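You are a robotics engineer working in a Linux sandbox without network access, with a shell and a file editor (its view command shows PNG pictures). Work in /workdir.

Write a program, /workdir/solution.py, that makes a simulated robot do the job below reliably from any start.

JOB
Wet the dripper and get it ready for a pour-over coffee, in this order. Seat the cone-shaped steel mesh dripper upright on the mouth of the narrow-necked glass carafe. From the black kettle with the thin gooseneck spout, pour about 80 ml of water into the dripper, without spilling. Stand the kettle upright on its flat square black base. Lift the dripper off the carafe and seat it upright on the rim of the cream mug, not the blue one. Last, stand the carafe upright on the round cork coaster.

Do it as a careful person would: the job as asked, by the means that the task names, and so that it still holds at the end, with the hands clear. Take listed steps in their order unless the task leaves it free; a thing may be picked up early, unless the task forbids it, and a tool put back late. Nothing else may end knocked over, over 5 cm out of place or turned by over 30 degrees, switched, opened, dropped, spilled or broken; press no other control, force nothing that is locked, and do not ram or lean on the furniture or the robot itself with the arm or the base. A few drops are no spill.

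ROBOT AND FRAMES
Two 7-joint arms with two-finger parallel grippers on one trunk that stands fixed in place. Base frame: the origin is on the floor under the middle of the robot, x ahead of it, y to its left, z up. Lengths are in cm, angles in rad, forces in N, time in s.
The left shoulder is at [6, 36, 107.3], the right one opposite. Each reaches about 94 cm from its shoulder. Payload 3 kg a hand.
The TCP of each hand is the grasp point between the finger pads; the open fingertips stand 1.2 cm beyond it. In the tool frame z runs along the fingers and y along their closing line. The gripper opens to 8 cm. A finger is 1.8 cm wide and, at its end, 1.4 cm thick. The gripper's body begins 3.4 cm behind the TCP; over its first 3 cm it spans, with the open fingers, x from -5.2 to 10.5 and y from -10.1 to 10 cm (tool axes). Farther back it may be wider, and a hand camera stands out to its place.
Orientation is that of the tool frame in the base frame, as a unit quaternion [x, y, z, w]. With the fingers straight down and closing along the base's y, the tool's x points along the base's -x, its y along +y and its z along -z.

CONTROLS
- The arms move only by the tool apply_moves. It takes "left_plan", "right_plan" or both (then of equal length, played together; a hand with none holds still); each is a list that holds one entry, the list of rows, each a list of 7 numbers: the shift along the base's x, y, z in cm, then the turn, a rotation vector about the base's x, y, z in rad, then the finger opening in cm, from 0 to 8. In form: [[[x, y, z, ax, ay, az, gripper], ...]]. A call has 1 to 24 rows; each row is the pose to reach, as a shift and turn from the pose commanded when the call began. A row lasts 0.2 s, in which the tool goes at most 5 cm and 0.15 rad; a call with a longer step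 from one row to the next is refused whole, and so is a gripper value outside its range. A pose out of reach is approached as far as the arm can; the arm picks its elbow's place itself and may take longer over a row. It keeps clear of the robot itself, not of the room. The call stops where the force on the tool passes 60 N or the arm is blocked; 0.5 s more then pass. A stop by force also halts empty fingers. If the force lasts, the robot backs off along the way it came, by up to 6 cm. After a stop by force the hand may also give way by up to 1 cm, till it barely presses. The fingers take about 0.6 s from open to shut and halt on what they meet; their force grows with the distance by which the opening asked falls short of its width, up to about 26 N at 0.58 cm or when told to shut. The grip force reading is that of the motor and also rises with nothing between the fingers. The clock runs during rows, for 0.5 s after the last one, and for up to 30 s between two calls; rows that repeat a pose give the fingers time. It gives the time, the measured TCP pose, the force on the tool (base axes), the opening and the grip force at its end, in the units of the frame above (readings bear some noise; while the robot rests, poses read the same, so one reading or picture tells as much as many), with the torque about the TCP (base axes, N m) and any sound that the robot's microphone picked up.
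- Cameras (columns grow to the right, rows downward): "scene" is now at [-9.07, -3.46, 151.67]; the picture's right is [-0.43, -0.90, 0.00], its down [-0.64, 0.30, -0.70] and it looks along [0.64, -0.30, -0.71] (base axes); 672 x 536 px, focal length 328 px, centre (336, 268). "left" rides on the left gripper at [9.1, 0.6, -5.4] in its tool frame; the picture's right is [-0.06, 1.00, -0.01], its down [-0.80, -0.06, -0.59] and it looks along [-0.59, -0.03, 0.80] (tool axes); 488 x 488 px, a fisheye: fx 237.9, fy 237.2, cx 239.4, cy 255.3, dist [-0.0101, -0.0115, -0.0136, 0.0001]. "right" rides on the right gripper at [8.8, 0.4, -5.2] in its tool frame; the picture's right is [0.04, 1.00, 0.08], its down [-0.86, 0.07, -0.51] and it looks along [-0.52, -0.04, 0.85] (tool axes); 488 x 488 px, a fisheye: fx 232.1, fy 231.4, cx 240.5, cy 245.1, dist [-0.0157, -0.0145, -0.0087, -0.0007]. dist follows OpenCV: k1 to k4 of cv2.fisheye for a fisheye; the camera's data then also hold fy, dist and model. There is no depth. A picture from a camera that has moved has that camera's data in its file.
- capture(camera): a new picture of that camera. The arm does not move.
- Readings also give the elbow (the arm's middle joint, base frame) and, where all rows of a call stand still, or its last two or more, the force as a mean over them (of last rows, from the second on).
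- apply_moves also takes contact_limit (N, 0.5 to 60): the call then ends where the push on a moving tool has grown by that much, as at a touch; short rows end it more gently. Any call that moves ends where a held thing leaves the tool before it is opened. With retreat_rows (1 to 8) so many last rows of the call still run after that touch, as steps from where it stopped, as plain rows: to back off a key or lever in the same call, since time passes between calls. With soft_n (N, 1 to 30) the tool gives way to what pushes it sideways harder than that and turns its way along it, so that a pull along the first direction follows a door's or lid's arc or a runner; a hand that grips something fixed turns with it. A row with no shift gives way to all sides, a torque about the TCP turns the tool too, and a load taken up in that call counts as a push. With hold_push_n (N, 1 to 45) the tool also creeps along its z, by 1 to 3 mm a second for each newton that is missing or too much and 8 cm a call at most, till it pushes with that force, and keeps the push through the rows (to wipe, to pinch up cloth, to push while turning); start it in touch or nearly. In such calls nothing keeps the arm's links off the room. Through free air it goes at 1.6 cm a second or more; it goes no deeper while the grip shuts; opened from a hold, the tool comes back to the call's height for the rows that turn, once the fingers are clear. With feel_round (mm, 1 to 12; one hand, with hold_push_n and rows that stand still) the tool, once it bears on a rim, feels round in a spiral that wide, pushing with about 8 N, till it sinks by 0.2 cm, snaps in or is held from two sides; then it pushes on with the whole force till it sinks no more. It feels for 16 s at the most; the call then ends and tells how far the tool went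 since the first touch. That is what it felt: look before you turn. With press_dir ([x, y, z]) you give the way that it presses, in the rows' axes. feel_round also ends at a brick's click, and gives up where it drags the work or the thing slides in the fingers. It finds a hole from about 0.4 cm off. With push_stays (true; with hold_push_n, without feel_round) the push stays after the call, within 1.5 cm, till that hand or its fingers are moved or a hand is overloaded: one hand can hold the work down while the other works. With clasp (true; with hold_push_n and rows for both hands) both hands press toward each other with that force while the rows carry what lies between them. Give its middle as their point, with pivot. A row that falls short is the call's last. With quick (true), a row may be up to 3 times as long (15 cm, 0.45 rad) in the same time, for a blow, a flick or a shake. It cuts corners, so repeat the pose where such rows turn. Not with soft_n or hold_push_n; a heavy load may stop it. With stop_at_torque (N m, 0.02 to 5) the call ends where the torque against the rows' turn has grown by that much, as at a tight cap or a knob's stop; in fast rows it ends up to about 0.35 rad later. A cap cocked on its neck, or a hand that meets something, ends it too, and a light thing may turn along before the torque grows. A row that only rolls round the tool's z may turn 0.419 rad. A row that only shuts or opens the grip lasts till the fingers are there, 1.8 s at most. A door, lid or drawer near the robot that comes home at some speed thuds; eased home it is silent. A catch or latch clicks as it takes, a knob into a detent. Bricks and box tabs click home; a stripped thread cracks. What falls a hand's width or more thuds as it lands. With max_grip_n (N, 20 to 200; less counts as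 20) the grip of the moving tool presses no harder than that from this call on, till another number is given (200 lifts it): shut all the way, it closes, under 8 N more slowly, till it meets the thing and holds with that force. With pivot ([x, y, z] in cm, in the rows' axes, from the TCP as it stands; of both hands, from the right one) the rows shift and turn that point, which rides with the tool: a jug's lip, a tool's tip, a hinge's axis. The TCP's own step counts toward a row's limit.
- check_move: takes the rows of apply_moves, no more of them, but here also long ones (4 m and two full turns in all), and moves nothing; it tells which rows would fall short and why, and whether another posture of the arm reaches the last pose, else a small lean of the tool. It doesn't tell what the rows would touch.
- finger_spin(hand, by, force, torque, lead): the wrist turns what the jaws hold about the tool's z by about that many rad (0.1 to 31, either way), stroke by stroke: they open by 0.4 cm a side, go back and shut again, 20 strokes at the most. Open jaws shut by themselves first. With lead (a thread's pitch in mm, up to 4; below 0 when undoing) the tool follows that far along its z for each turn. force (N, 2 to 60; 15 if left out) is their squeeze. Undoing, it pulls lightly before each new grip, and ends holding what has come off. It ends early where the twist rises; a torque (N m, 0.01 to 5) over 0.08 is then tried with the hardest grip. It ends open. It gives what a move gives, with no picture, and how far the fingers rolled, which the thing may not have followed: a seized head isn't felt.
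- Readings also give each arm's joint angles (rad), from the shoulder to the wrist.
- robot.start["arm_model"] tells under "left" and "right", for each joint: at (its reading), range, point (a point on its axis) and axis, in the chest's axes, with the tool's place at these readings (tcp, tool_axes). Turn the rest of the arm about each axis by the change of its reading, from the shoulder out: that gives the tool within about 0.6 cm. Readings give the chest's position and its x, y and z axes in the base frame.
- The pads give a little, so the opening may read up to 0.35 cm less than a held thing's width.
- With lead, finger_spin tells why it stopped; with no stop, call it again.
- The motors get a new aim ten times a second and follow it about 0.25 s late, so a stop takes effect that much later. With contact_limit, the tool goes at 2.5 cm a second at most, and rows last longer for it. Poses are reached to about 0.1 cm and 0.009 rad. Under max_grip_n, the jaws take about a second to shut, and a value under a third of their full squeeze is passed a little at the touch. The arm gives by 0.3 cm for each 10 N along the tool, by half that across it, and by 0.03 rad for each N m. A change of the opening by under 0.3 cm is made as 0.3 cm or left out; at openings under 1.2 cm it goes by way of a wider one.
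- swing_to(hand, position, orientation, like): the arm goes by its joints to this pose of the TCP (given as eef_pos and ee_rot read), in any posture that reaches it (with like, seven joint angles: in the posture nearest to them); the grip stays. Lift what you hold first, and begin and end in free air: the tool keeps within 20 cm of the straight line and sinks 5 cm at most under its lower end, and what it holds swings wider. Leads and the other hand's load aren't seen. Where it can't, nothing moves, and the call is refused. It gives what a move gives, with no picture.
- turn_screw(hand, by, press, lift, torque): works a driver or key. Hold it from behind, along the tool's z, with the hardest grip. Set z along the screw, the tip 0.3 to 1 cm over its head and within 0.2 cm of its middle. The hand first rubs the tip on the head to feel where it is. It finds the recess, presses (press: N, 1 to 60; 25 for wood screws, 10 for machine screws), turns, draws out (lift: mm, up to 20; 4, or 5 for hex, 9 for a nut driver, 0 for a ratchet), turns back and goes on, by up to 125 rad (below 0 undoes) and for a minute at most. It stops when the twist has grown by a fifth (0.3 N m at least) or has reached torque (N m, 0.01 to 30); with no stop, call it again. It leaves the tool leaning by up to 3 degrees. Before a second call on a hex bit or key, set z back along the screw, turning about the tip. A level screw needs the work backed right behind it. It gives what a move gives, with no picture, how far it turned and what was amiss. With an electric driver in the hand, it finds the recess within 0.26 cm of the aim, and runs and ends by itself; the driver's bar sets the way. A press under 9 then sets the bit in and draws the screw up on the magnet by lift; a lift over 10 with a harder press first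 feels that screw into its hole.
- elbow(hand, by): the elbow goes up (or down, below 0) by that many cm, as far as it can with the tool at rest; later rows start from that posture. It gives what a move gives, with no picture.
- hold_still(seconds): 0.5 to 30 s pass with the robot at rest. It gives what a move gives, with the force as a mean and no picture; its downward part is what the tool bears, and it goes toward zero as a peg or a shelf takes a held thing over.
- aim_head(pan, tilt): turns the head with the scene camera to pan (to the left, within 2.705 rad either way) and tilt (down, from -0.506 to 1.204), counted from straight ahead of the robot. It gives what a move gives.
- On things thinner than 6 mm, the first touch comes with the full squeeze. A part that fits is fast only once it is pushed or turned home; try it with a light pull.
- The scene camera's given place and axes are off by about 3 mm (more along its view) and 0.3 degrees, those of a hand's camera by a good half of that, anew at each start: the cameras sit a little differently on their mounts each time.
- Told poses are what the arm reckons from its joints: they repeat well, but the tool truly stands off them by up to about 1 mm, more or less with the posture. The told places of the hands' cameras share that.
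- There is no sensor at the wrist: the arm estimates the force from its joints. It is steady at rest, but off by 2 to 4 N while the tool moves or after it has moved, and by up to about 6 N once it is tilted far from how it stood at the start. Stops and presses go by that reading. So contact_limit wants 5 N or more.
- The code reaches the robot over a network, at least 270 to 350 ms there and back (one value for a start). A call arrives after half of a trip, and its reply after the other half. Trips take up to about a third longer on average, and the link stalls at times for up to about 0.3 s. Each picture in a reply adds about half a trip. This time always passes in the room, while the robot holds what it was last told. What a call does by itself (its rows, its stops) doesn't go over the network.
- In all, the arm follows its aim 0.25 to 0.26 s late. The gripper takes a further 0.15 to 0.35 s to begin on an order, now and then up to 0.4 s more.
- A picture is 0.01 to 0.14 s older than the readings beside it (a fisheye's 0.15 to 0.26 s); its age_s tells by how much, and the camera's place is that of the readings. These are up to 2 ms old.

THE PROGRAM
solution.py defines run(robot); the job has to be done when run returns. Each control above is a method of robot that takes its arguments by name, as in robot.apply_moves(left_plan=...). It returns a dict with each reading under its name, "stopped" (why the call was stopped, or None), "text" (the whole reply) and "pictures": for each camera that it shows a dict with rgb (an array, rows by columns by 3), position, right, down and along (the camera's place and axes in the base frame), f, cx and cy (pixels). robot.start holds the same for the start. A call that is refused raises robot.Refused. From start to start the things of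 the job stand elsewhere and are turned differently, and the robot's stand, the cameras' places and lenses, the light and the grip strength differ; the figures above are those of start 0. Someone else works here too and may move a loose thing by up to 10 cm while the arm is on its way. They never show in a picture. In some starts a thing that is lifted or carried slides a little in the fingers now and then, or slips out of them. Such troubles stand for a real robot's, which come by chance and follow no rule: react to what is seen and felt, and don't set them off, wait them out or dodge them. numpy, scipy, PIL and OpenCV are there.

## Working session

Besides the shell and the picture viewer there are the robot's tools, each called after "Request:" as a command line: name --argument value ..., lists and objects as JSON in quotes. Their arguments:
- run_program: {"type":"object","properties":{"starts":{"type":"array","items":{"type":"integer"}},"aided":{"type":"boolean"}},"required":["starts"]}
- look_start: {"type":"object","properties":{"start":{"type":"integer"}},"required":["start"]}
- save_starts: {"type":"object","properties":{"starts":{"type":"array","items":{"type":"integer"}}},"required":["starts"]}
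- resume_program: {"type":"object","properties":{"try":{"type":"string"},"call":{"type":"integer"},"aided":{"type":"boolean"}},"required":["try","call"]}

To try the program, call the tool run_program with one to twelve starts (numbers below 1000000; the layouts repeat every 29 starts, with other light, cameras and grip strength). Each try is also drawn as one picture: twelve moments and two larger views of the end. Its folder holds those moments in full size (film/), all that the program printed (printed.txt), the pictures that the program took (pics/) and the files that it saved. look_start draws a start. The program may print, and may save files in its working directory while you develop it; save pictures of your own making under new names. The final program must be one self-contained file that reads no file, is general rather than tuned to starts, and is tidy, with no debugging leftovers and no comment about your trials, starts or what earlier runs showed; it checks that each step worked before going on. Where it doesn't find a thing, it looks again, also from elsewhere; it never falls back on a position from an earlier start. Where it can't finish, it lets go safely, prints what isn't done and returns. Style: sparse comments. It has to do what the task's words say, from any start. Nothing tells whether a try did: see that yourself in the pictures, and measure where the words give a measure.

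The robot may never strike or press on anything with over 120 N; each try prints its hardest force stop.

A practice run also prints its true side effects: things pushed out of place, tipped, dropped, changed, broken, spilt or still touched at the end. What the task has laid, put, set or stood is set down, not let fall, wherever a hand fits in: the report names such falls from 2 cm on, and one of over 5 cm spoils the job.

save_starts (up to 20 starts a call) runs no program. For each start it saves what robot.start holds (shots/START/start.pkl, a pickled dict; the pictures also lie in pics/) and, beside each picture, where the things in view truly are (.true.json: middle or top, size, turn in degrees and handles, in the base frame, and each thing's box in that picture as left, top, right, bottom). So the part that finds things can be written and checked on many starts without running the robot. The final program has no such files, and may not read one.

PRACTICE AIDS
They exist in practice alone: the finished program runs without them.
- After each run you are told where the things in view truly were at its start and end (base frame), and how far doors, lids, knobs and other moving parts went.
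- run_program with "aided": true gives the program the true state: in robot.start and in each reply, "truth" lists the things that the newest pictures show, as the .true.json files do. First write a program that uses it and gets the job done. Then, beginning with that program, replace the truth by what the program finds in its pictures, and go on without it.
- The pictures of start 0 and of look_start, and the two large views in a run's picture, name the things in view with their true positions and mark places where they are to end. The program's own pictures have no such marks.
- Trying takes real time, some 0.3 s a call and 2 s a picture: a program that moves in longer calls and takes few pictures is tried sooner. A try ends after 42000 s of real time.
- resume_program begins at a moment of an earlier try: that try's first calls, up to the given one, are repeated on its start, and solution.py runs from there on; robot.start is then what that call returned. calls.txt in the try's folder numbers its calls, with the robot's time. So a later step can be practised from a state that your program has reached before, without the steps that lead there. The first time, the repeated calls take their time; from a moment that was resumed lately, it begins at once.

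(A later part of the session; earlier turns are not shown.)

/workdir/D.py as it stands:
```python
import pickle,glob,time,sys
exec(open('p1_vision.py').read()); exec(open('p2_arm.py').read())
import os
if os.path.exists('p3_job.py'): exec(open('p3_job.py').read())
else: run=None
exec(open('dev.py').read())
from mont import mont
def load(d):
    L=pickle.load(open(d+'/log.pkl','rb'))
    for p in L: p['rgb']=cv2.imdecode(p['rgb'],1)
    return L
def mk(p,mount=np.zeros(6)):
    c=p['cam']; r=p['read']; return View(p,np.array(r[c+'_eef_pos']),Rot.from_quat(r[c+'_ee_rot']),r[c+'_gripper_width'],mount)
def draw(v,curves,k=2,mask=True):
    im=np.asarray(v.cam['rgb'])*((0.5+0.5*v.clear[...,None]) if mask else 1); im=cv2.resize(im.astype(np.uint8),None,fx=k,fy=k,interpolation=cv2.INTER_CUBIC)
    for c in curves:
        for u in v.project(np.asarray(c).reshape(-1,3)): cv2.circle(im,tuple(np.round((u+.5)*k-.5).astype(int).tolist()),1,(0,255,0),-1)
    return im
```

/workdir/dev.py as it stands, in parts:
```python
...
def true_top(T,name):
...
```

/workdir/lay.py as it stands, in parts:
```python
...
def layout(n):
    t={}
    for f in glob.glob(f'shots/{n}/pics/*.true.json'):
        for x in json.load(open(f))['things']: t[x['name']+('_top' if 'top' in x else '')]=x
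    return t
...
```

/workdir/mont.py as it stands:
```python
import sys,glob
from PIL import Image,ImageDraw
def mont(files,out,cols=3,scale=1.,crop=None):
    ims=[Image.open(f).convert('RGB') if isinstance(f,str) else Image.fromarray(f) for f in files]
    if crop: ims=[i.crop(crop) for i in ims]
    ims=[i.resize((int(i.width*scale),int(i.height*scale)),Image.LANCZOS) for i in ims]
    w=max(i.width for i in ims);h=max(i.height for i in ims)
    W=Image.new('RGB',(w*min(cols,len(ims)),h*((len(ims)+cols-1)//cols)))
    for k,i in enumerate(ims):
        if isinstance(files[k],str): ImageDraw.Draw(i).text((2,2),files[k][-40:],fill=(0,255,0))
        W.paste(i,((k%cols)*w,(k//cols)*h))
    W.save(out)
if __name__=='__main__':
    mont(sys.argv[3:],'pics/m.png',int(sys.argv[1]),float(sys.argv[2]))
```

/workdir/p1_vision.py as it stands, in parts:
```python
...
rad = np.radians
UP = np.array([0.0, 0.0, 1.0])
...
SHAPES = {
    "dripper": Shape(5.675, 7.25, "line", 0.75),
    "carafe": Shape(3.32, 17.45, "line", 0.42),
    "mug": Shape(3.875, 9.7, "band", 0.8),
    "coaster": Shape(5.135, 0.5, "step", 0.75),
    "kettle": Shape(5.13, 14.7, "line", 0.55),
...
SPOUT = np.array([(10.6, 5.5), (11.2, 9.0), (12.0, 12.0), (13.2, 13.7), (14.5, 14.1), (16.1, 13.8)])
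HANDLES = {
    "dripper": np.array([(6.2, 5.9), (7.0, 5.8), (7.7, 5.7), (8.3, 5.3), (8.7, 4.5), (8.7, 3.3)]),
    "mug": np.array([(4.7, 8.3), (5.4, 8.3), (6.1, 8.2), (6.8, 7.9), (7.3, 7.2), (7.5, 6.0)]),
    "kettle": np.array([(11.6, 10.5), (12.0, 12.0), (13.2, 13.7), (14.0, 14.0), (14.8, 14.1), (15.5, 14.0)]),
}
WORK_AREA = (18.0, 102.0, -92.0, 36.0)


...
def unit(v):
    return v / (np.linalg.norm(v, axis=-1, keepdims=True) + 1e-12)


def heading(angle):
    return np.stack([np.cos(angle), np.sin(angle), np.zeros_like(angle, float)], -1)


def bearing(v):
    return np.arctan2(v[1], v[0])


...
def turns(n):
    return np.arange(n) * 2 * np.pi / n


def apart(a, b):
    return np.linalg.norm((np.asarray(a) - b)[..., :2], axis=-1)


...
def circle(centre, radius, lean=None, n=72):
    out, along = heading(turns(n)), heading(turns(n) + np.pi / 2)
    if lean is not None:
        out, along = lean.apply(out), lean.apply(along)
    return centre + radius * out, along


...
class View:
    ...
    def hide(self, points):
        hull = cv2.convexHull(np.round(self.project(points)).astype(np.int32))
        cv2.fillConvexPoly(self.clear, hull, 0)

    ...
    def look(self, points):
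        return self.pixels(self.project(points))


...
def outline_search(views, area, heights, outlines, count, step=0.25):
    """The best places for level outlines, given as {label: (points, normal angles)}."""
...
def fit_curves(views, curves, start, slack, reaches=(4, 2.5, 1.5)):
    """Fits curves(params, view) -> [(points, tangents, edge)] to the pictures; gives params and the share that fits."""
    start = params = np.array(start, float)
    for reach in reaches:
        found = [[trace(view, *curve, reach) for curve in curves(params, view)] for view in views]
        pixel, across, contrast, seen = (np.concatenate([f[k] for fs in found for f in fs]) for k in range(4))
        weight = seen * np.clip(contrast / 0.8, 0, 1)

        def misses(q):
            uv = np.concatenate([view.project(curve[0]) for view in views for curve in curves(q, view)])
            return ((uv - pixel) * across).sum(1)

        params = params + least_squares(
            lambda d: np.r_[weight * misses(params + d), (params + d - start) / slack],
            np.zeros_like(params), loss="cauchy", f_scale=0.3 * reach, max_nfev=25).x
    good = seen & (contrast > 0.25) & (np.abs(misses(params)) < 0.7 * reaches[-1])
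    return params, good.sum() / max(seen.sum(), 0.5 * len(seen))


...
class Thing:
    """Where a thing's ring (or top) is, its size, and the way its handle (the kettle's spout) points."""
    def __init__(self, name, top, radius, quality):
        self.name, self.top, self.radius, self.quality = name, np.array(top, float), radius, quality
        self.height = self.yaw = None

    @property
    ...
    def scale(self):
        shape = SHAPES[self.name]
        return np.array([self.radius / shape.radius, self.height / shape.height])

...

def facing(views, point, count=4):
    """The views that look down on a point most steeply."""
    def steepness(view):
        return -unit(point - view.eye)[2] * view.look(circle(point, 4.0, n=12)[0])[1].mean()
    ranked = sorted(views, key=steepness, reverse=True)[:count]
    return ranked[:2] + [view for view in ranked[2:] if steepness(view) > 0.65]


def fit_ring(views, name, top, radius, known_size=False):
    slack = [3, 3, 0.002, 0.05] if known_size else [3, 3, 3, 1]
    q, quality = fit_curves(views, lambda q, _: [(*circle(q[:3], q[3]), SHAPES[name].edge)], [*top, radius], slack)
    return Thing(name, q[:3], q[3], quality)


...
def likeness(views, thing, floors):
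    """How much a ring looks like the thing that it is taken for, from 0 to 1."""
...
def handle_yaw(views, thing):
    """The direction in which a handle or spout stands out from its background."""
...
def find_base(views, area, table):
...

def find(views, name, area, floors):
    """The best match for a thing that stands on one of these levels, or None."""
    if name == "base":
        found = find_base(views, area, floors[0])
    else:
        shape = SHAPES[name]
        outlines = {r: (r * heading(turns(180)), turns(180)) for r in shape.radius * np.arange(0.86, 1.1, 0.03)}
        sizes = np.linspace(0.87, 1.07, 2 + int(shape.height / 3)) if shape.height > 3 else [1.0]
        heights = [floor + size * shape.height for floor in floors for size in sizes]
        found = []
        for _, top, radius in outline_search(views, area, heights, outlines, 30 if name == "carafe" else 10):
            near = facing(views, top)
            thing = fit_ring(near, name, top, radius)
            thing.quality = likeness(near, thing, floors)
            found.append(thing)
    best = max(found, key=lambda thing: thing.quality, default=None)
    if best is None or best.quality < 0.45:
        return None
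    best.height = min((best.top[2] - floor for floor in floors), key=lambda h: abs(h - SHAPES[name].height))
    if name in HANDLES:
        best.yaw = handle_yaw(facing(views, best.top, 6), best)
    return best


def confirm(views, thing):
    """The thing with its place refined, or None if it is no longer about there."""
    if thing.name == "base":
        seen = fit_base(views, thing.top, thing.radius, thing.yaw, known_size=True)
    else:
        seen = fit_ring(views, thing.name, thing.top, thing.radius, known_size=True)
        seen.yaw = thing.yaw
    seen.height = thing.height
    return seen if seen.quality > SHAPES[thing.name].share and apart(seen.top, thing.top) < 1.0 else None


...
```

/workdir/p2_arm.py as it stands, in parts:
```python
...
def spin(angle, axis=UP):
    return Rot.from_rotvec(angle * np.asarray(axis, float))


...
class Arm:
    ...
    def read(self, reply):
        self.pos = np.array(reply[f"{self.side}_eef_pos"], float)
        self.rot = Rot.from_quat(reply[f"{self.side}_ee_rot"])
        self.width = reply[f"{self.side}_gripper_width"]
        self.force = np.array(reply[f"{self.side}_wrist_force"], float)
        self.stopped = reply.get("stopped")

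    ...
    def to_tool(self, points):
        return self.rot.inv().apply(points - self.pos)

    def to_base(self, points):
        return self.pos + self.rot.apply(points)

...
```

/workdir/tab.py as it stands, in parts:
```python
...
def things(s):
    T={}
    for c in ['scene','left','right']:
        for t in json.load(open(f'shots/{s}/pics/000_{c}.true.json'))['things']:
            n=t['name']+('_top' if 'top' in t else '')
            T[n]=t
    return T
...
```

View /workdir/runs/011_start1/film.png

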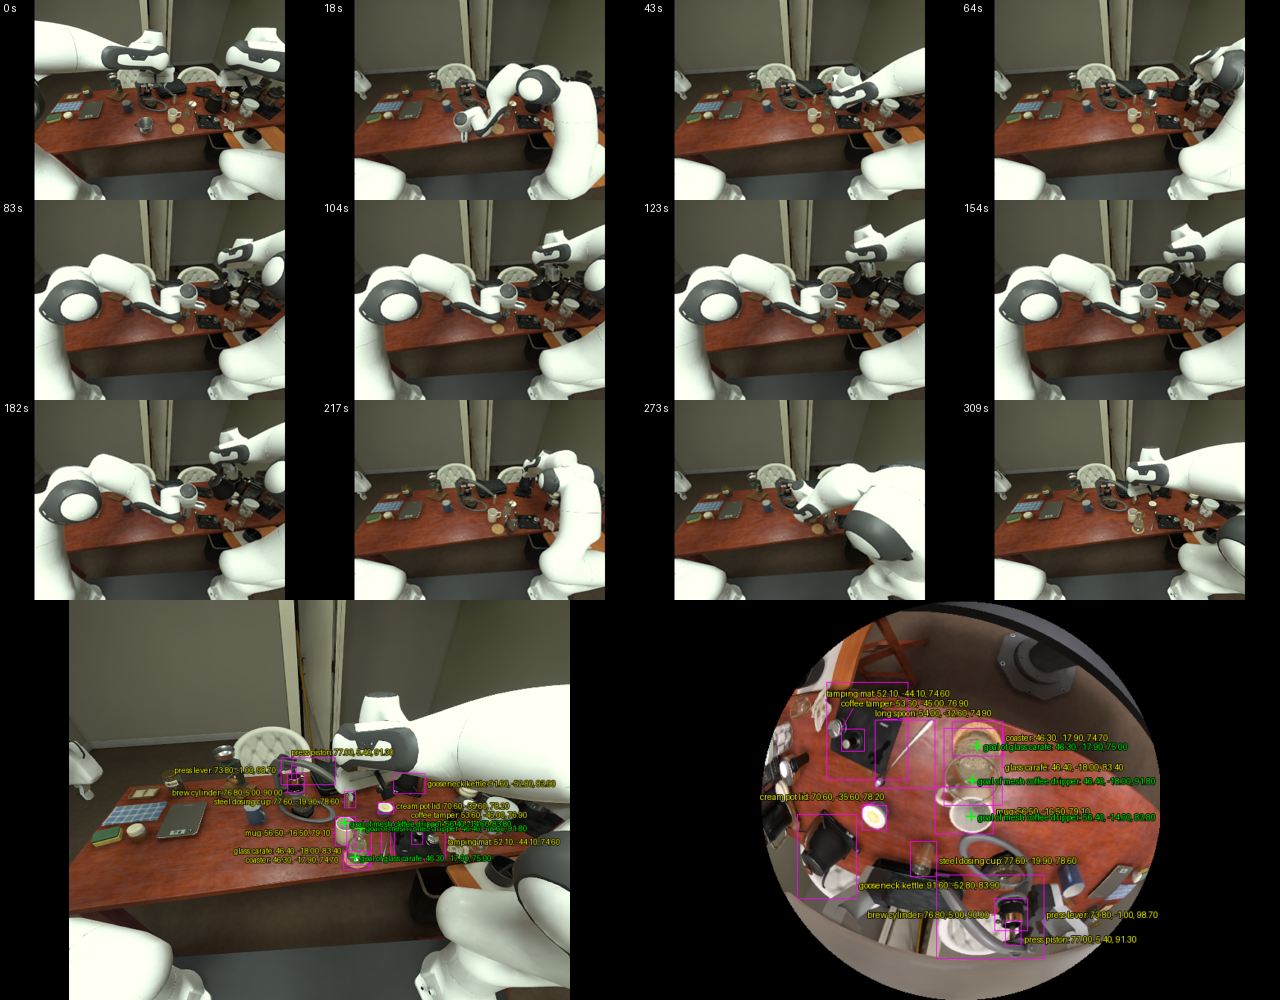

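```bash
cd /workdir && grep -e ' back ' -e kettle_after -e kettle_back -e ' t12' -e ' near' runs/011_start1/log.txt | cut -c1-170; for s in 1 2; do grep -e ramp -e '^#[0-9]* [0-9]*s [01]\.[0-9]*$' runs/011_start$s/log.txt | awk '{printf "%s ", ($3=="ramp"? $4":" : $3)}'; echo; done
cat > t5.py <<'E'
exec(open('D.py').read())
L=load('runs/011_start1'); 
for p in L:
    if p['tag'] in('kettle_after','kettle_back','over_base'): print(p['tag'],p['now'].get('mesh coffee dripper'))
g=lambda L,t:[p for p in L if p['tag']==t][-1]['rgb']
M=load('runs/011_start2')
mont([g(L,'near')[::-1,::-1],g(L,'back')[::-1,::-1],g(L,'kettle_after'),g(M,'t12')[::-1,::-1],g(M,'caged'),g(M,'kettle_high')],'pics/m.png',3)
E
python t5.py
```

```text
#43 76s near 7.99 [-3.1 -2.   0.8] [[57.6, -51.3, 95.7], -96.0, 6, [87.0, 104.3]]
#45 80s t12 7.99 [-3.1 -2.   0.8] [[57.9, -45.6, 98.0], -96.0, 18, [86.7, 109.3]] [[59.6, -25.9, 94.8], 89.0, 0, [91.3, 98.3]]
#142 182s back 7.99 [-3.1 -2.   0.8] [[58.0, -45.8, 104.0], -96.0, 47, [88.5, 119.6]] [[59.5, -26.2, 94.8], 88.0, 0, [91.3, 98.3]]
#144 185s back 7.99 [-3.1 -2.   0.8] [[58.0, -45.8, 104.0], -96.0, 47, [88.5, 119.6]] [[59.5, -26.2, 94.8], 88.0, 0, [91.3, 98.3]]
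#146 188s back 7.99 [-3.1 -2.   0.8] [[58.0, -45.8, 104.0], -96.0, 47, [88.5, 119.6]] [[59.5, -26.2, 94.8], 88.0, 0, [91.3, 98.3]]
#148 191s back 7.99 [-3.1 -2.   0.8] [[58.0, -45.8, 104.0], -96.0, 47, [88.5, 119.6]] [[59.5, -26.2, 94.8], 88.0, 0, [91.3, 98.3]]
#151 198s kettle_after 0.00 [-2.6 -0.5 -3.2] [[57.4, -51.6, 94.8], -95.0, 11, [84.9, 104.7]]
#156 213s kettle_back 0.00 [ 0.9 -0.8 -1.7] [[67.3, -53.9, 93.8], -178.0, 11, [84.0, 103.5]]
23: 1.00 24: 1.00 25: 1.00 26: 1.01 27: 0.96 28: 0.99 29: 0.96 30: 0.84 31: 0.76 32: 0.66 33: 0.66 34: 0.65 35: 0.65 36: 0.66 37: 0.66 38: 0.66 39: 0.65 40: 0.62 41: 0.62 42: 0.62 43: 0.64 44: 0.66 45: 0.66 
23: 1.00 24: 0.99 25: 1.12 
kettle_after {'name': 'mesh coffee dripper', 'centre': [48.6, -29.4, 79.1], 'size': [14.0, 10.6, 7.0], 'yaw': 145.0, 'tilt': 86, 'foot_top_z': [71.4, 86.7], 'handles': [[43.1, -26.7, 76.8]]}
kettle_back {'name': 'mesh coffee dripper', 'centre': [45.7, -26.9, 78.6], 'size': [14.0, 10.6, 7.0], 'yaw': 145.0, 'tilt': 86, 'foot_top_z': [70.0, 87.3], 'handles': [[40.9, -24.7, 74.8]]}
over_base {'name': 'mesh coffee dripper', 'centre': [45.7, -26.9, 78.6], 'size': [14.0, 10.6, 7.0], 'yaw': 145.0, 'tilt': 86, 'foot_top_z': [70.0, 87.3], 'handles': [[40.9, -24.7, 74.8]]}
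```

View /workdir/pics/m.png

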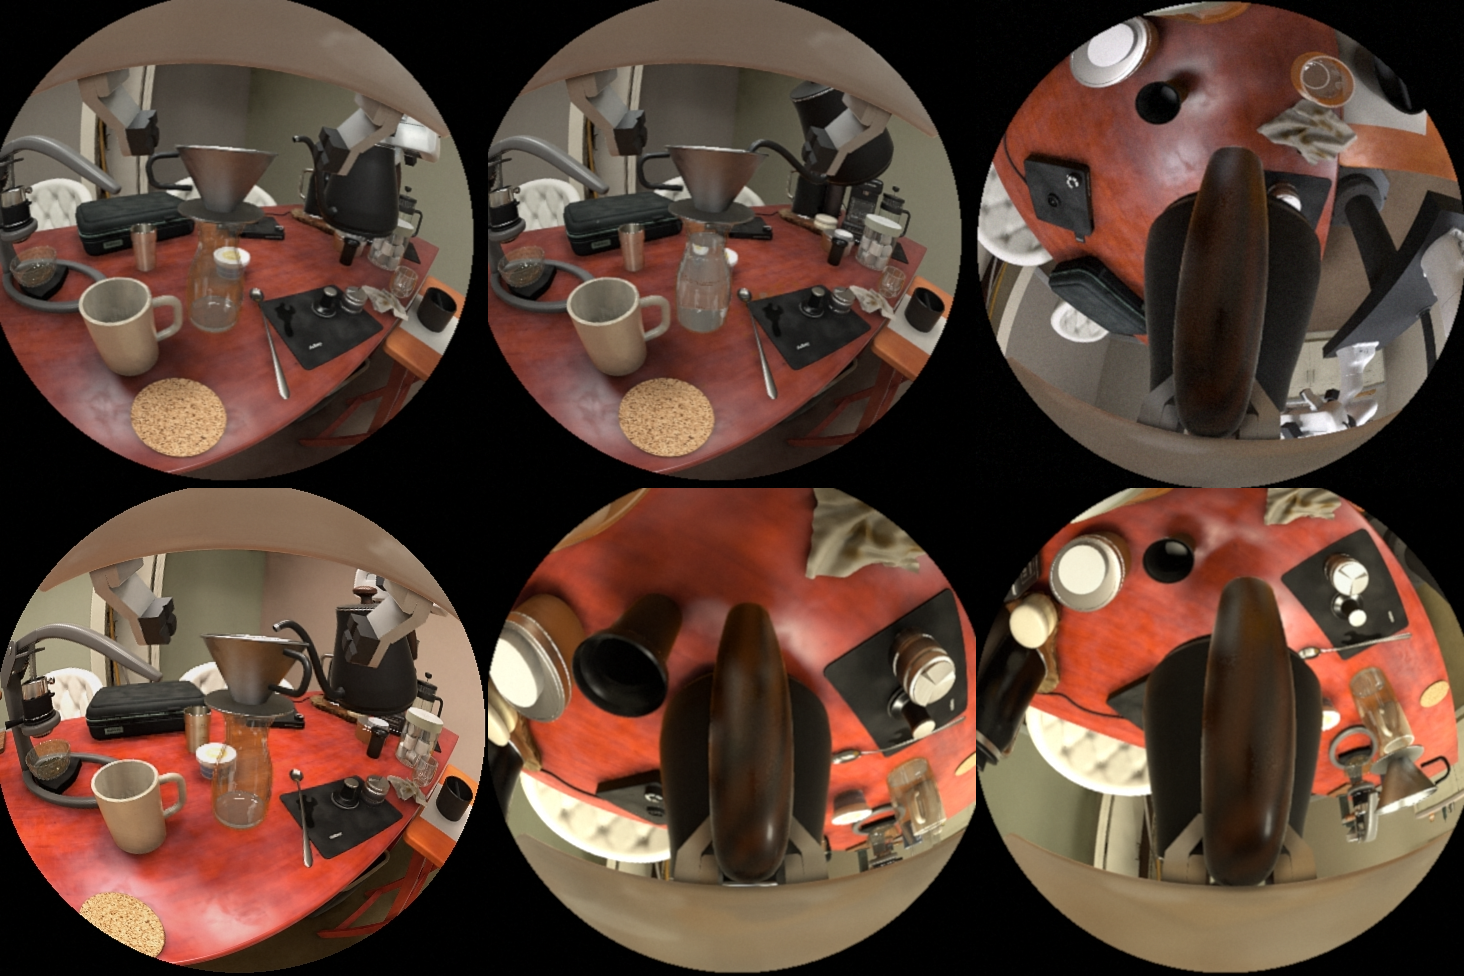

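```bash
cd /workdir
python - <<'E'
from lay import *
o=[]
for n in range(29):
    t=layout(n); l=t['press lever']; h=np.array(l['handles'][0]); p=np.array(l['pivot']); c=np.array(l['centre']); u=(h-p)[:2]; u/=np.linalg.norm(u)
    tip=c[:2]+u*14.2; m=np.array(t['cream mug rim_top']['top'][:2]); ca=np.array(t['carafe mouth_top']['top'][:2])
    seg=tip-np.linspace(0,25,26)[:,None]*u; k=np.linalg.norm(seg-m,axis=1).argmin()
    o.append('%d m%s c%s'%(n,(seg[k]-m).round().astype(int).tolist(),(tip-ca).round().astype(int).tolist()))
print(' | '.join(o))
E
cat > t5.py <<'E'
exec(open('D.py').read())
g=lambda L,t:[p for p in L if p['tag']==t][-1]['rgb']
M=load('runs/011_start2')
mont([g(M,t) for t in('held_over_carafe','held_over_mug','pre_kettle','kettle_back','over_base','pre_carafe','carafe_low','over_coaster')],'pics/m.png',4,.8)
E
python t5.py
```

```text
0 m[13, -1] c[9, 13] | 1 m[11, 1] c[8, 14] | 2 m[8, -3] c[8, 11] | 3 m[9, -4] c[9, 12] | 4 m[10, -3] c[9, 8] | 5 m[8, -4] c[9, 10] | 6 m[10, -5] c[10, 10] | 7 m[10, -5] c[10, 10] | 8 m[20, -12] c[9, 9] | 9 m[11, -2] c[8, 10] | 10 m[19, -11] c[9, 10] | 11 m[9, -4] c[7, 10] | 12 m[8, -3] c[8, 10] | 13 m[9, -3] c[8, 12] | 14 m[14, -1] c[11, 13] | 15 m[9, -5] c[11, 8] | 16 m[7, -4] c[11, 10] | 17 m[8, -3] c[8, 10] | 18 m[12, -5] c[11, 11] | 19 m[10, -5] c[9, 10] | 20 m[8, -4] c[12, 10] | 21 m[11, -1] c[9, 11] | 22 m[10, -5] c[9, 10] | 23 m[9, -4] c[20, 5] | 24 m[8, 3] c[9, 17] | 25 m[22, -9] c[11, 11] | 26 m[14, -6] c[8, 9] | 27 m[8, -5] c[9, 10] | 28 m[7, -4] c[10, 9]
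```

View /workdir/pics/m.png

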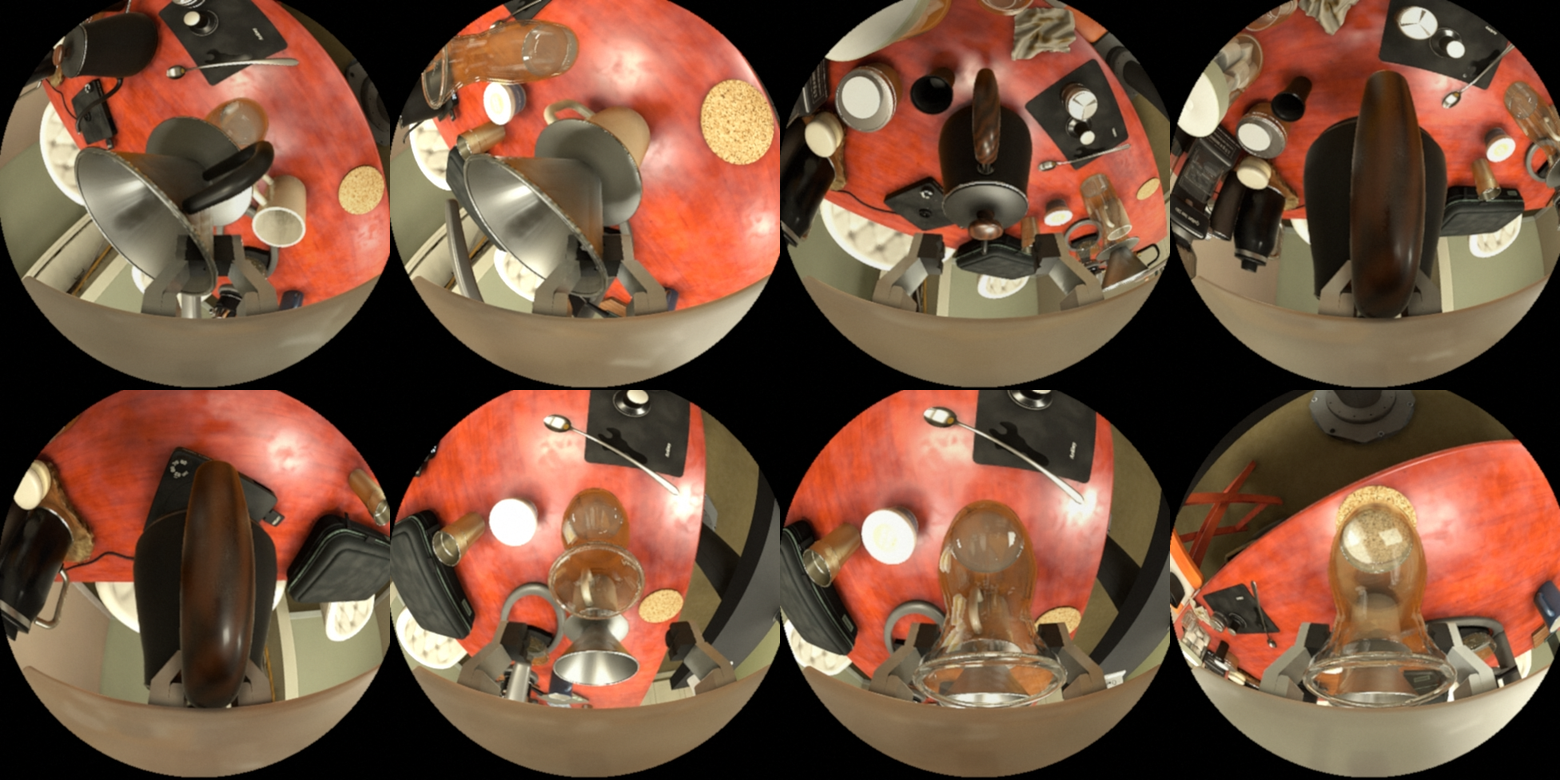

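```bash
cd /workdir && python - <<'E'
s=open('p1_vision.py').read()
a=s.index('def find(views, name'); b=s.index('def confirm(')
s=s[:a]+'''def find(views, name, area, floors, like=None):
    """The best match for a thing that stands on one of these levels, or None; like gives its size."""
    shape = SHAPES[name]
    if name == "base":
        found = find_base(views, area, floors[0])
    else:
        radii = [like.radius] if like else shape.radius * np.arange(0.86, 1.1, 0.03)
        sizes = np.linspace(0.87, 1.07, 2 + int(shape.height / 3)) if shape.height > 3 else np.ones(1)
        heights = np.add.outer(floors, [like.height] if like else sizes * shape.height).ravel()
        outlines = {r: (r * heading(turns(180)), turns(180)) for r in radii}
        found = []
        for _, top, radius in outline_search(views, area, heights, outlines, 30 if name == "carafe" else 10):
            near = facing(views, top)
            thing = fit_ring(near, name, top, radius, known_size=bool(like))
            thing.quality = likeness(near, thing, floors)
            found.append(thing)
    best = max(found, key=lambda thing: thing.quality, default=None)
    if best is None or best.quality < max(0.42, 0.8 * shape.share):
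        return None
    best.height = min((best.top[2] - floor for floor in floors), key=lambda h: abs(h - shape.height))
    if name in HANDLES:
        best.yaw = handle_yaw(facing(views, best.top, 6), best)
    return best


'''+s[b:]
s=s.replace("        self.height = self.yaw = None\n","        self.height, self.yaw = SHAPES[name].height, 0.0\n")
s=s.replace('''WORK_AREA = (18.0, 102.0, -92.0, 36.0)
''','''# Upright cylinders that enclose a thing: distance from its axis, radius, bottom, top.
BULK = {
    "dripper": [(0, 5.6, 0, 7.4), (7.8, 1.4, 1, 6.2)],
    "carafe": [(0, 4.2, 0, 11.5), (0, 3.4, 11.5, 17.6)],
    "mug": [(0, 4.0, 0, 9.8), (5.4, 1.0, 1, 8.8), (7.2, 0.9, 1, 8.8)],
    "kettle": [(0, 7.7, 0, 18.1), (-10.5, 3.2, 4, 14.6), (12.5, 3.8, 2, 14.6)],
}
WORK_AREA = (18.0, 102.0, -92.0, 36.0)
''')
s=s.replace('''def facing(views''','''def clearance(points, things):
    """The least distance between these points and the things."""
    least = 10.0
    for thing in things:
        for out, radius, bottom, top in BULK.get(thing.name, []):
            low, high = thing.points([(out, bottom), (out, top)])
            above = np.maximum(points[..., 2] - high[2], low[2] - points[..., 2])
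            least = min(least, np.maximum(apart(points, low) - radius * thing.scale[0], above).min())
    return least


def facing(views''')
s+='''

# ---------------------------------------------------------------- things in the hand

def near_arc(eye, radius, z, half):
    angles = bearing(eye) + np.linspace(-half, half, 24)
    return radius * heading(angles) + z * UP, heading(angles + np.pi / 2), "step"


def flanks(eye, low, high):
    """The two outlines of a cone between two (radius, height) pairs."""
    slope = (high[0] - low[0]) / (high[1] - low[1])
    half = np.arccos(np.clip((low[0] + slope * (eye[2] - low[1])) / np.hypot(*eye[:2]), -1, 1))
    ends = [[r * heading(bearing(eye) + side) + z * UP for r, z in (low, high)] for side in (-half, half)]
    return [(np.linspace(a, b, 14), np.tile(unit(b - a), (14, 1)), "step") for a, b in ends]


def outlines_of(name, eye):
    """The curves by which a thing shows from this place, in its own unscaled frame."""
    radius, height = SHAPES[name][:2]
    if name == "dripper":
        return [(*circle(height * UP, radius, n=48), "line"), near_arc(eye, 4.8, 0.1, 1.7),
                *flanks(eye, (2.95, 2.0), (5.0, 6.2))]
    out, up = ndimage.zoom(SPOUT, (8, 1), order=2).T
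    spout = np.c_[out, 0 * out, up]
    return [(spout, unit(np.gradient(spout, axis=0)), "dark"), near_arc(eye, 7.5, 0.1, 1.1),
            *flanks(eye, (7.5, 1.5), (5.45, 13.0))]


class Hold:
    """How a thing sits in a hand. Its frame has the origin at its foot and x toward its handle or spout."""

    def __init__(self, arm, thing, pivot=np.zeros(3)):
        self.arm, self.thing, self.pivot = arm, thing, pivot
        self.foot = arm.to_tool(thing.foot)
        self.turn = arm.rot.inv() * Rot.from_rotvec(thing.yaw * UP)
        self.scale = thing.scale[[0, 0, 1]]

    @property
    def rot(self):
        return self.arm.rot * self.turn

    def in_tool(self, points):
        return self.foot + self.turn.apply(points * self.scale)

    def in_base(self, points):
        return self.arm.to_base(self.in_tool(points))

    def hand_for(self, place, rot, point=np.zeros(3)):
        """The hand's pose that brings a point of the thing to this place, with the thing turned so."""
        hand = rot * self.turn.inv()
        return place - hand.apply(self.in_tool(point)), hand

    def _slid(self, slide):
        turn = Rot.from_rotvec(slide[3:])
        return self.pivot + slide[:3] + turn.apply(self.foot - self.pivot), turn * self.turn

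    def slide(self, slide):
        self.foot, self.turn = self._slid(np.asarray(slide, float))

    def measure(self, view, pitches, reaches):
        """How the thing has slid, sought from these turns about the closing line, and the share that fits."""
        def curves(slide, _):
            foot, turn = self._slid(slide)
            return [(self.arm.to_base(foot + turn.apply(points * self.scale)), (self.arm.rot * turn).apply(along), edge)
                    for points, along, edge in outlines]

        eye = self.turn.inv().apply(self.arm.to_tool(view.eye) - self.foot) / self.scale
        outlines = outlines_of(self.thing.name, eye)
        fits = [fit_curves([view], curves, [0, 0, 0, 0, pitch, 0], SLIDE_SLACK[self.thing.name], reaches)
                for pitch in pitches]
        return max(fits, key=lambda fit: fit[1])

    def hide_in(self, view):
        for out, radius, bottom, top in BULK[self.thing.name]:
            rings = [circle(np.array([out, 0, z]), radius, n=24)[0] for z in (bottom, top)]
            view.hide(self.in_base(np.concatenate(rings)))
        return view
'''
s=s.replace('''WORK_AREA = (''','''SLIDE_SLACK = {"dripper": [0.3, 0.15, 0.3, 0.05, 0.1, 0.05], "kettle": [0.1, 0.01, 0.05, 0.002, 0.05, 0.002]}
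WORK_AREA = (''')
open('p1_vision.py','w').write(s)
E
cat > t6.py <<'E'
exec(open('D.py').read())
class A(Arm):
    def __init__(s,p): s.side='right'; s.read(p['read'])
def thing(T,n):
    s=T['gooseneck kettle']['size'][0]/30.7; t=Thing(n,true_top(T,n),SHAPES[n].radius*s,1); t.height*=s
    t.yaw=rad(T['mesh coffee dripper']['yaw'] if n=='dripper' else T['gooseneck kettle']['yaw']+180); return t
import copy
ims=[]
for d in('runs/011_start1','runs/011_start2','runs/011_start4'):
    for p in load(d):
        t=p['tag']
        if t=='pre_dripper': th=thing(p['T'],'dripper')
        if t=='gripped': H=Hold(A(p),th)
        if t=='caged': a=A(p); H=Hold(a,thing(p['T'],'kettle'),a.to_tool(a.pos+UP))
        if t in('held_low','held_over_mug','held_over_carafe','near','t12','ramp 25','ramp 45'):
            h=copy.copy(H); h.arm=A(p); v=mk(p); t0=time.time(); k=h.thing.name=='kettle'
            q,sh=h.measure(v,rad(np.arange(4,22,2)),(5,3,2)) if k else h.measure(v,[0],(14,9,5,3))
            h.slide(q); n='gooseneck kettle' if k else 'mesh coffee dripper'
            print(d[-1],t,q[:3],np.degrees(q[3:]).round(1),'%.2f'%sh,h.in_base(np.array([1.4,0,7.35] if k else [1.8,0,3.7]))-p['now'][n]['centre'],'%.1f'%np.degrees(np.arccos(h.rot.apply(UP)[2])),p['now'][n]['tilt'],'%.2fs'%(time.time()-t0))
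            if t in('held_over_carafe','t12'):
                eye=h.turn.inv().apply(h.arm.to_tool(v.eye)-h.foot)/h.scale
                im=draw(v,[h.in_base(c[0]) for c in outlines_of(h.thing.name,eye)],mask=False); ims.append(im[440:840,100:500] if k else im[270:850,160:630])
mont(ims,'pics/m.png',4,.8)
E
python t6.py
```

```text
1 held_low [-0.37  0.05 -0.23] [-4.4  2.1 -0.4] 0.74 [-0.32  0.16 -0.23] 5.7 3 0.10s
1 held_over_carafe [-0.07  0.22 -0.63] [-2.2  0.8 -0.6] 0.70 [-0.49  0.01  0.28] 2.7 3 0.08s
1 near [-1.05  0.   -0.73] [ 0.  16.6  0. ] 0.78 [0.06 0.21 0.64] 9.1 6 0.32s
1 t12 [ 0.   -0.   -0.49] [ 0.  15.   5.5] 0.89 [ 0.45 -0.63  0.43] 19.7 18 0.43s
1 ramp 25 [-1.14 -0.   -0.73] [ 0.  16.6  0. ] 0.82 [-0.01  0.46  0.5 ] 34.3 31 0.41s
1 ramp 45 [ 0. -0. -0.] [ 0.  15.   4.7] 0.74 [ 0.36 -0.55  0.19] 52.6 50 0.41s
1 held_low [ 3.34 -1.07  0.07] [ -1.6 -22.  -23.1] 0.48 [-0.71 -2.18  2.25] 9.6 86 0.07s
1 held_over_mug [ 4.53  0.18 -0.11] [  5.8 -17.9 -38.1] 0.45 [ 7.4  12.67 10.48] 5.8 86 0.09s
2 held_low [ 0.14 -0.14 -0.28] [-4.6  1.  -0.3] 0.64 [-0.13 -0.25 -0.04] 5.8 3 0.08s
2 held_over_carafe [ 0.01 -0.12 -0.47] [-2.1  3.4  4. ] 0.62 [-0.45  0.02  0.29] 3.5 3 0.11s
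2 near [-0.03 -0.   -0.4 ] [ 0.  14.7  0. ] 0.71 [-0.47 -0.23  0.31] 7.6 6 0.37s
2 t12 [-1.2   0.   -0.69] [ 0.  17.4  0. ] 0.86 [-0.23  0.56  0.54] 22.2 18 0.49s
2 ramp 25 [ 0.02 -0.   -0.41] [ 0.  16.2  5.2] 0.83 [ 0.29 -0.41  0.21] 34.1 31 0.45s
2 held_low [-0.03 -0.09  0.01] [-2.3  3.2  0. ] 0.66 [ 0.12 -0.02 -0.21] 4.0 3 0.08s
2 held_over_mug [ 0.06  0.1  -0.37] [-2.   3.7  0.8] 0.76 [-0.22  0.1   0.13] 3.8 3 0.09s
4 held_low [-0.08  0.19 -0.27] [-3.  -0.1 -0.4] 0.71 [-0.09  0.26 -0.  ] 3.6 3 0.08s
```

View /workdir/pics/m.png

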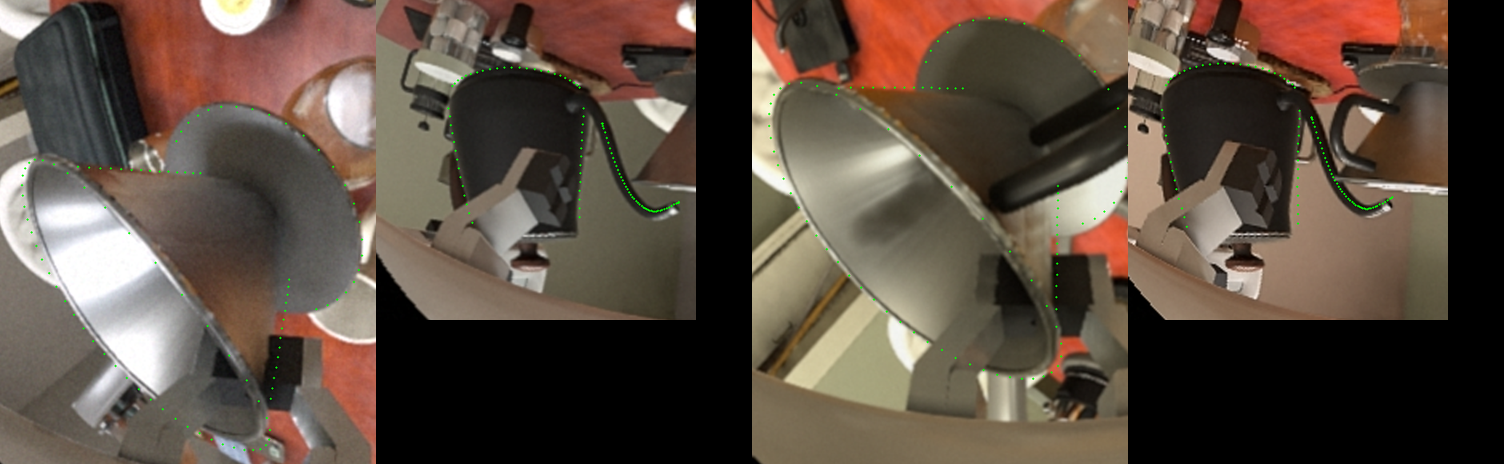

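```bash
cd /workdir && python - <<'E'
s=open('p1_vision.py').read()
old=s[s.index("        params = params + least_squares("):s.index("    good = seen & (contrast")]
s=s.replace(old,'''        def residuals(change):
            miss, soft = weight * misses(params + change), 0.3 * reach
            return np.r_[np.sign(miss) * soft * np.sqrt(np.log1p((miss / soft) ** 2)), (params + change - start) / slack]

        params = params + least_squares(residuals, np.zeros_like(params), max_nfev=25).x
''')
open('p1_vision.py','w').write(s)
E
cat >> D.py <<'E'
class A(Arm):
    def __init__(s,p): s.side='right'; s.read(p['read'])
def thing(T,n):
    s=T['gooseneck kettle']['size'][0]/30.7; t=Thing(n,true_top(T,n),SHAPES[n].radius*s,1); t.height*=s
    t.yaw=rad(T['mesh coffee dripper']['yaw'] if n=='dripper' else T['cream mug rim_top']['yaw']-70 if n=='mug' else T['gooseneck kettle']['yaw']+180); return t
MOUNT={'1':np.r_[-.13,-.21,-.02,rad([-.16,-.01,.15])],'2':np.r_[.1,0,.09,rad([-.1,-.06,-.3])],'4':np.r_[-.02,-.06,-.31,rad([-.02,-.06,-.15])]}
E
cat > t7.py <<'E'
exec(open('D.py').read())
def grid(v,f,ur,vr,ppc):
    a=np.arange(*ur,1/ppc); b=np.arange(vr[1],vr[0],-1/ppc); U,W=np.meshgrid(a,b)
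    im=(255*(v.look(f(U,W))[0]/255)**.6).astype(np.uint8).copy()
    for x in range(ur[0],ur[1]+1):
        for y in range(vr[0],vr[1]+1): cv2.circle(im,(int((x-ur[0])*ppc),int((vr[1]-y)*ppc)),3 if x%5==0==y%5 else 1,(0,255,0),-1)
    return im
L=load('runs/011_start2'); ims=[]
for t in('t12','kettle_x','ramp 25'):
  for p in L:
    if p['tag']==t:
        k=p['now']['gooseneck kettle']; s=k['size'][0]/30.7; R=spin(rad(k['yaw']+180))*spin(rad(k['tilt']+(0.3 if t=='t12' else 0)),[0,1,0])
        ims.append(grid(mk(p),lambda U,W:np.array(k['centre'])+(s*np.stack([U-1.4,0*U,W-7.35],-1))@R.as_matrix().T,(4,18),(-1,17),28))
p=[p for p in load('runs/011_start1') if p['tag']=='watch'][0]; d=thing(p['T'],'dripper'); v=mk(p); u=heading(bearing(d.top-v.eye)+np.pi/2)
ims.append(grid(v,lambda U,W:d.foot+d.scale[0]*(U[...,None]*u+W[...,None]*UP),(-7,7),(-3,10),38))
mont(ims,'pics/m.png',3)
for n in '124':
    for p in load('runs/011_start'+n):
        if p['tag'] in('pre_dripper','released') and p['now']['mesh coffee dripper']['tilt']==0:
            v=mk(p,MOUNT[n]); d=thing(p['T'],'dripper'); s=d.scale[0]; eye=(v.eye-d.foot)/s
            def cur(q,_): return [(d.foot+q[:3]+s*a,b,c) for a,b,c in [(*circle(7.25*UP,q[3]),'line'),near_arc(eye,q[4],q[5],1.7),*flanks(eye,(q[6],2.),(q[7],6.2))]]
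            print(n,p['tag'],*fit_curves([v],cur,[0,0,0,5.5,4.8,.1,2.8,4.9],[.03]*3+[1,1,.1,1,1],(7,4,3,2)))
E
python t7.py
```

```text
1 pre_dripper [-0.07  0.07  0.    5.67  5.09  0.16  2.81  4.89] 0.8421052631578947
1 released [-0.04  0.07  0.04  5.62  5.1   0.12  2.86  4.87] 0.8333333333333334
2 pre_dripper [ 0.03 -0.03 -0.02  5.74  5.16  0.1   2.82  5.16] 0.7894736842105263
2 released [-0.03 -0.02 -0.04  5.69  5.14  0.06  1.88  5.16] 0.868421052631579
2 pre_dripper [-0.08 -0.03  0.01  5.67  5.11  0.14  2.88  4.94] 0.9122807017543859
2 released [0.01 0.08 0.03 5.62 5.08 0.09 1.65 5.04] 0.8761061946902655
4 pre_dripper [0.06 0.08 0.08 5.62 5.07 0.13 1.53 4.63] 0.9035087719298246
```

View /workdir/pics/m.png

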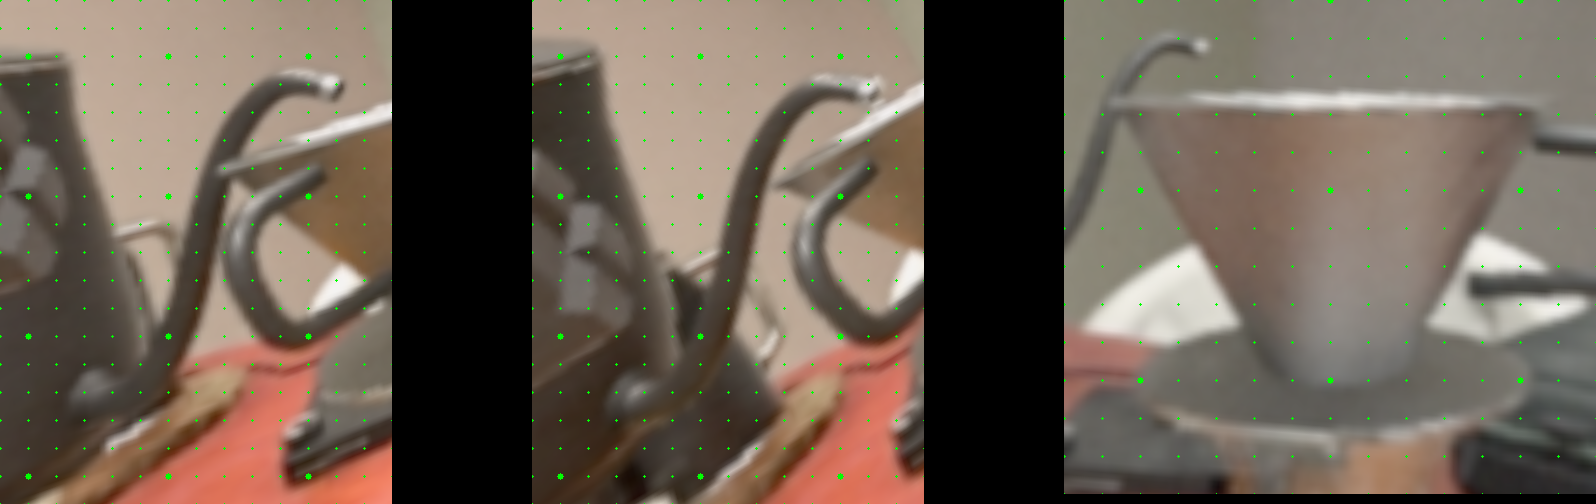

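```bash
cd /workdir && python - <<'E'
s=open('p1_vision.py').read()
a=s.index('SPOUT = '); b=s.index('HANDLES = {')
s=s[:a]+'''SPOUT = np.array([(10.4, 5.2), (11.0, 7.7), (11.4, 10.0), (12.0, 11.8), (12.9, 13.3), (13.8, 14.0), (14.7, 14.1)])
SPOUT_TIP = np.array([16.1, 0.0, 13.85])
'''+s[b:]
s=s.replace("near_arc(eye, 4.8, 0.1, 1.7)","near_arc(eye, 5.1, 0.1, 1.7)").replace("(2.95, 2.0), (5.0, 6.2)","(2.75, 2.0), (4.95, 6.2)").replace("zoom(SPOUT, (8, 1), order=2)","zoom(SPOUT, (7, 1), order=1)")
s=s.replace('"dripper": [0.3, 0.15, 0.3, 0.05, 0.1, 0.05], "kettle": [0.1, 0.01, 0.05, 0.002, 0.05, 0.002]','"dripper": [0.3, 0.1, 0.3, 0.03, 0.1, 0.05], "kettle": [0.3, 0.05, 0.2, 0.005, 0.1, 0.005]')
open('p1_vision.py','w').write(s)
s=open('t6.py').read().replace("v=mk(p);","v=mk(p,MOUNT[d[-1]]*(p['cam']=='right'));"); open('t6.py','w').write(s)
E
python t6.py
cat > t8.py <<'E'
exec(open('D.py').read())
rows=[]
for n,tags in(('1',['ramp 26','ramp 27','ramp 28','ramp 29','ramp 30']),('2',['ramp 24','ramp 25','hold 25','hold 25.4','back'])):
    L=load('runs/011_start'+n); R=[p for p in L if p['tag']=='ref']; c=thing(R[0]['T'],'carafe'); v=mk(R[0]); u=heading(bearing(c.top-v.eye)-np.pi/2)
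    U,W=np.meshgrid(np.arange(-6,6,.05),np.arange(9,-5,-.05)); P=c.foot+U[...,None]*u+W[...,None]*UP
    b=np.mean([mk(p).look(P)[0] for p in R],0); rows.append(b.astype(np.uint8))
    for t in tags:
        a=mk([p for p in L if p['tag']==t][-1]).look(P)[0]; g=np.median((a/(b+1e-3)).reshape(-1,3),0); rows.append(np.clip(128+5*(a/g-b),0,255).astype(np.uint8))
    rows.append(a.astype(np.uint8))
mont(rows,'pics/m.png',7,.9)
E
python t8.py
```

```text
1 held_low [-0.26 -0.21  0.12] [-3.5  0.8 -2.2] 0.80 [ 0.04  0.24 -0.35] 4.8 3 0.08s
1 held_over_carafe [ 0.29 -0.11 -0.32] [-1.8 -1.1 -3.4] 0.78 [-0.15 -0.06  0.19] 2.2 3 0.09s
1 near [-0.29 -0.03 -0.56] [ 0.1 15.2  0.1] 0.71 [ 0.07 -0.31  0.43] 7.7 6 0.58s
1 t12 [-0.61 -0.    0.06] [ 0.  13.9  0.1] 0.80 [-0.09  0.27  0.09] 18.7 18 0.56s
1 ramp 25 [-0.37  0.01  0.22] [-0.  13.4  0.1] 0.78 [-0.04  0.12 -0.11] 31.1 31 0.59s
1 ramp 45 [-0.37  0.01  0.36] [ 0.  12.9  0. ] 0.80 [-0.13  0.06 -0.26] 50.5 50 0.48s
1 held_low [ 0.31 -0.1  -0.22] [-1.5 -7.8  1.3] 0.42 [-1.16 -0.94  1.85] 7.7 86 0.10s
1 held_over_mug [-0.2  -0.17  0.17] [-0.1  0.9 -1.7] 0.57 [10.73 12.88 10.04] 1.2 86 0.11s
2 held_low [-0.08 -0.13  0.09] [-3.2  0.8 -0.5] 0.75 [-0.    0.05 -0.31] 4.5 3 0.07s
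2 held_over_carafe [ 0.24 -0.27 -0.32] [-2.8 -0.4  1.2] 0.82 [-0.18 -0.07  0.14] 3.8 3 0.08s
2 near [ 0.01 -0.   -0.32] [ 0.  14.3  0. ] 0.65 [-0.47 -0.19  0.29] 7.2 6 0.60s
2 t12 [-0.82 -0.04 -0.38] [ 0.2 16.   0.2] 0.80 [-0.15  0.4   0.34] 20.8 18 0.59s
2 ramp 25 [-0.68 -0.04 -0.34] [ 0.2 15.5  0.2] 0.71 [-0.13  0.44  0.11] 33.5 31 0.57s
2 held_low [-0.15 -0.19  0.24] [-3.2  0.9 -1.4] 0.82 [-0.17  0.17 -0.4 ] 4.0 3 0.08s
2 held_over_mug [ 0.27  0.01 -0.18] [-2.   0.8 -2.3] 0.87 [-0.11  0.15  0.04] 3.1 3 0.07s
4 held_low [-0.01  0.06 -0.19] [-2.2 -0.9 -0.2] 0.92 [0.02 0.11 0.08] 2.9 3 0.07s
```

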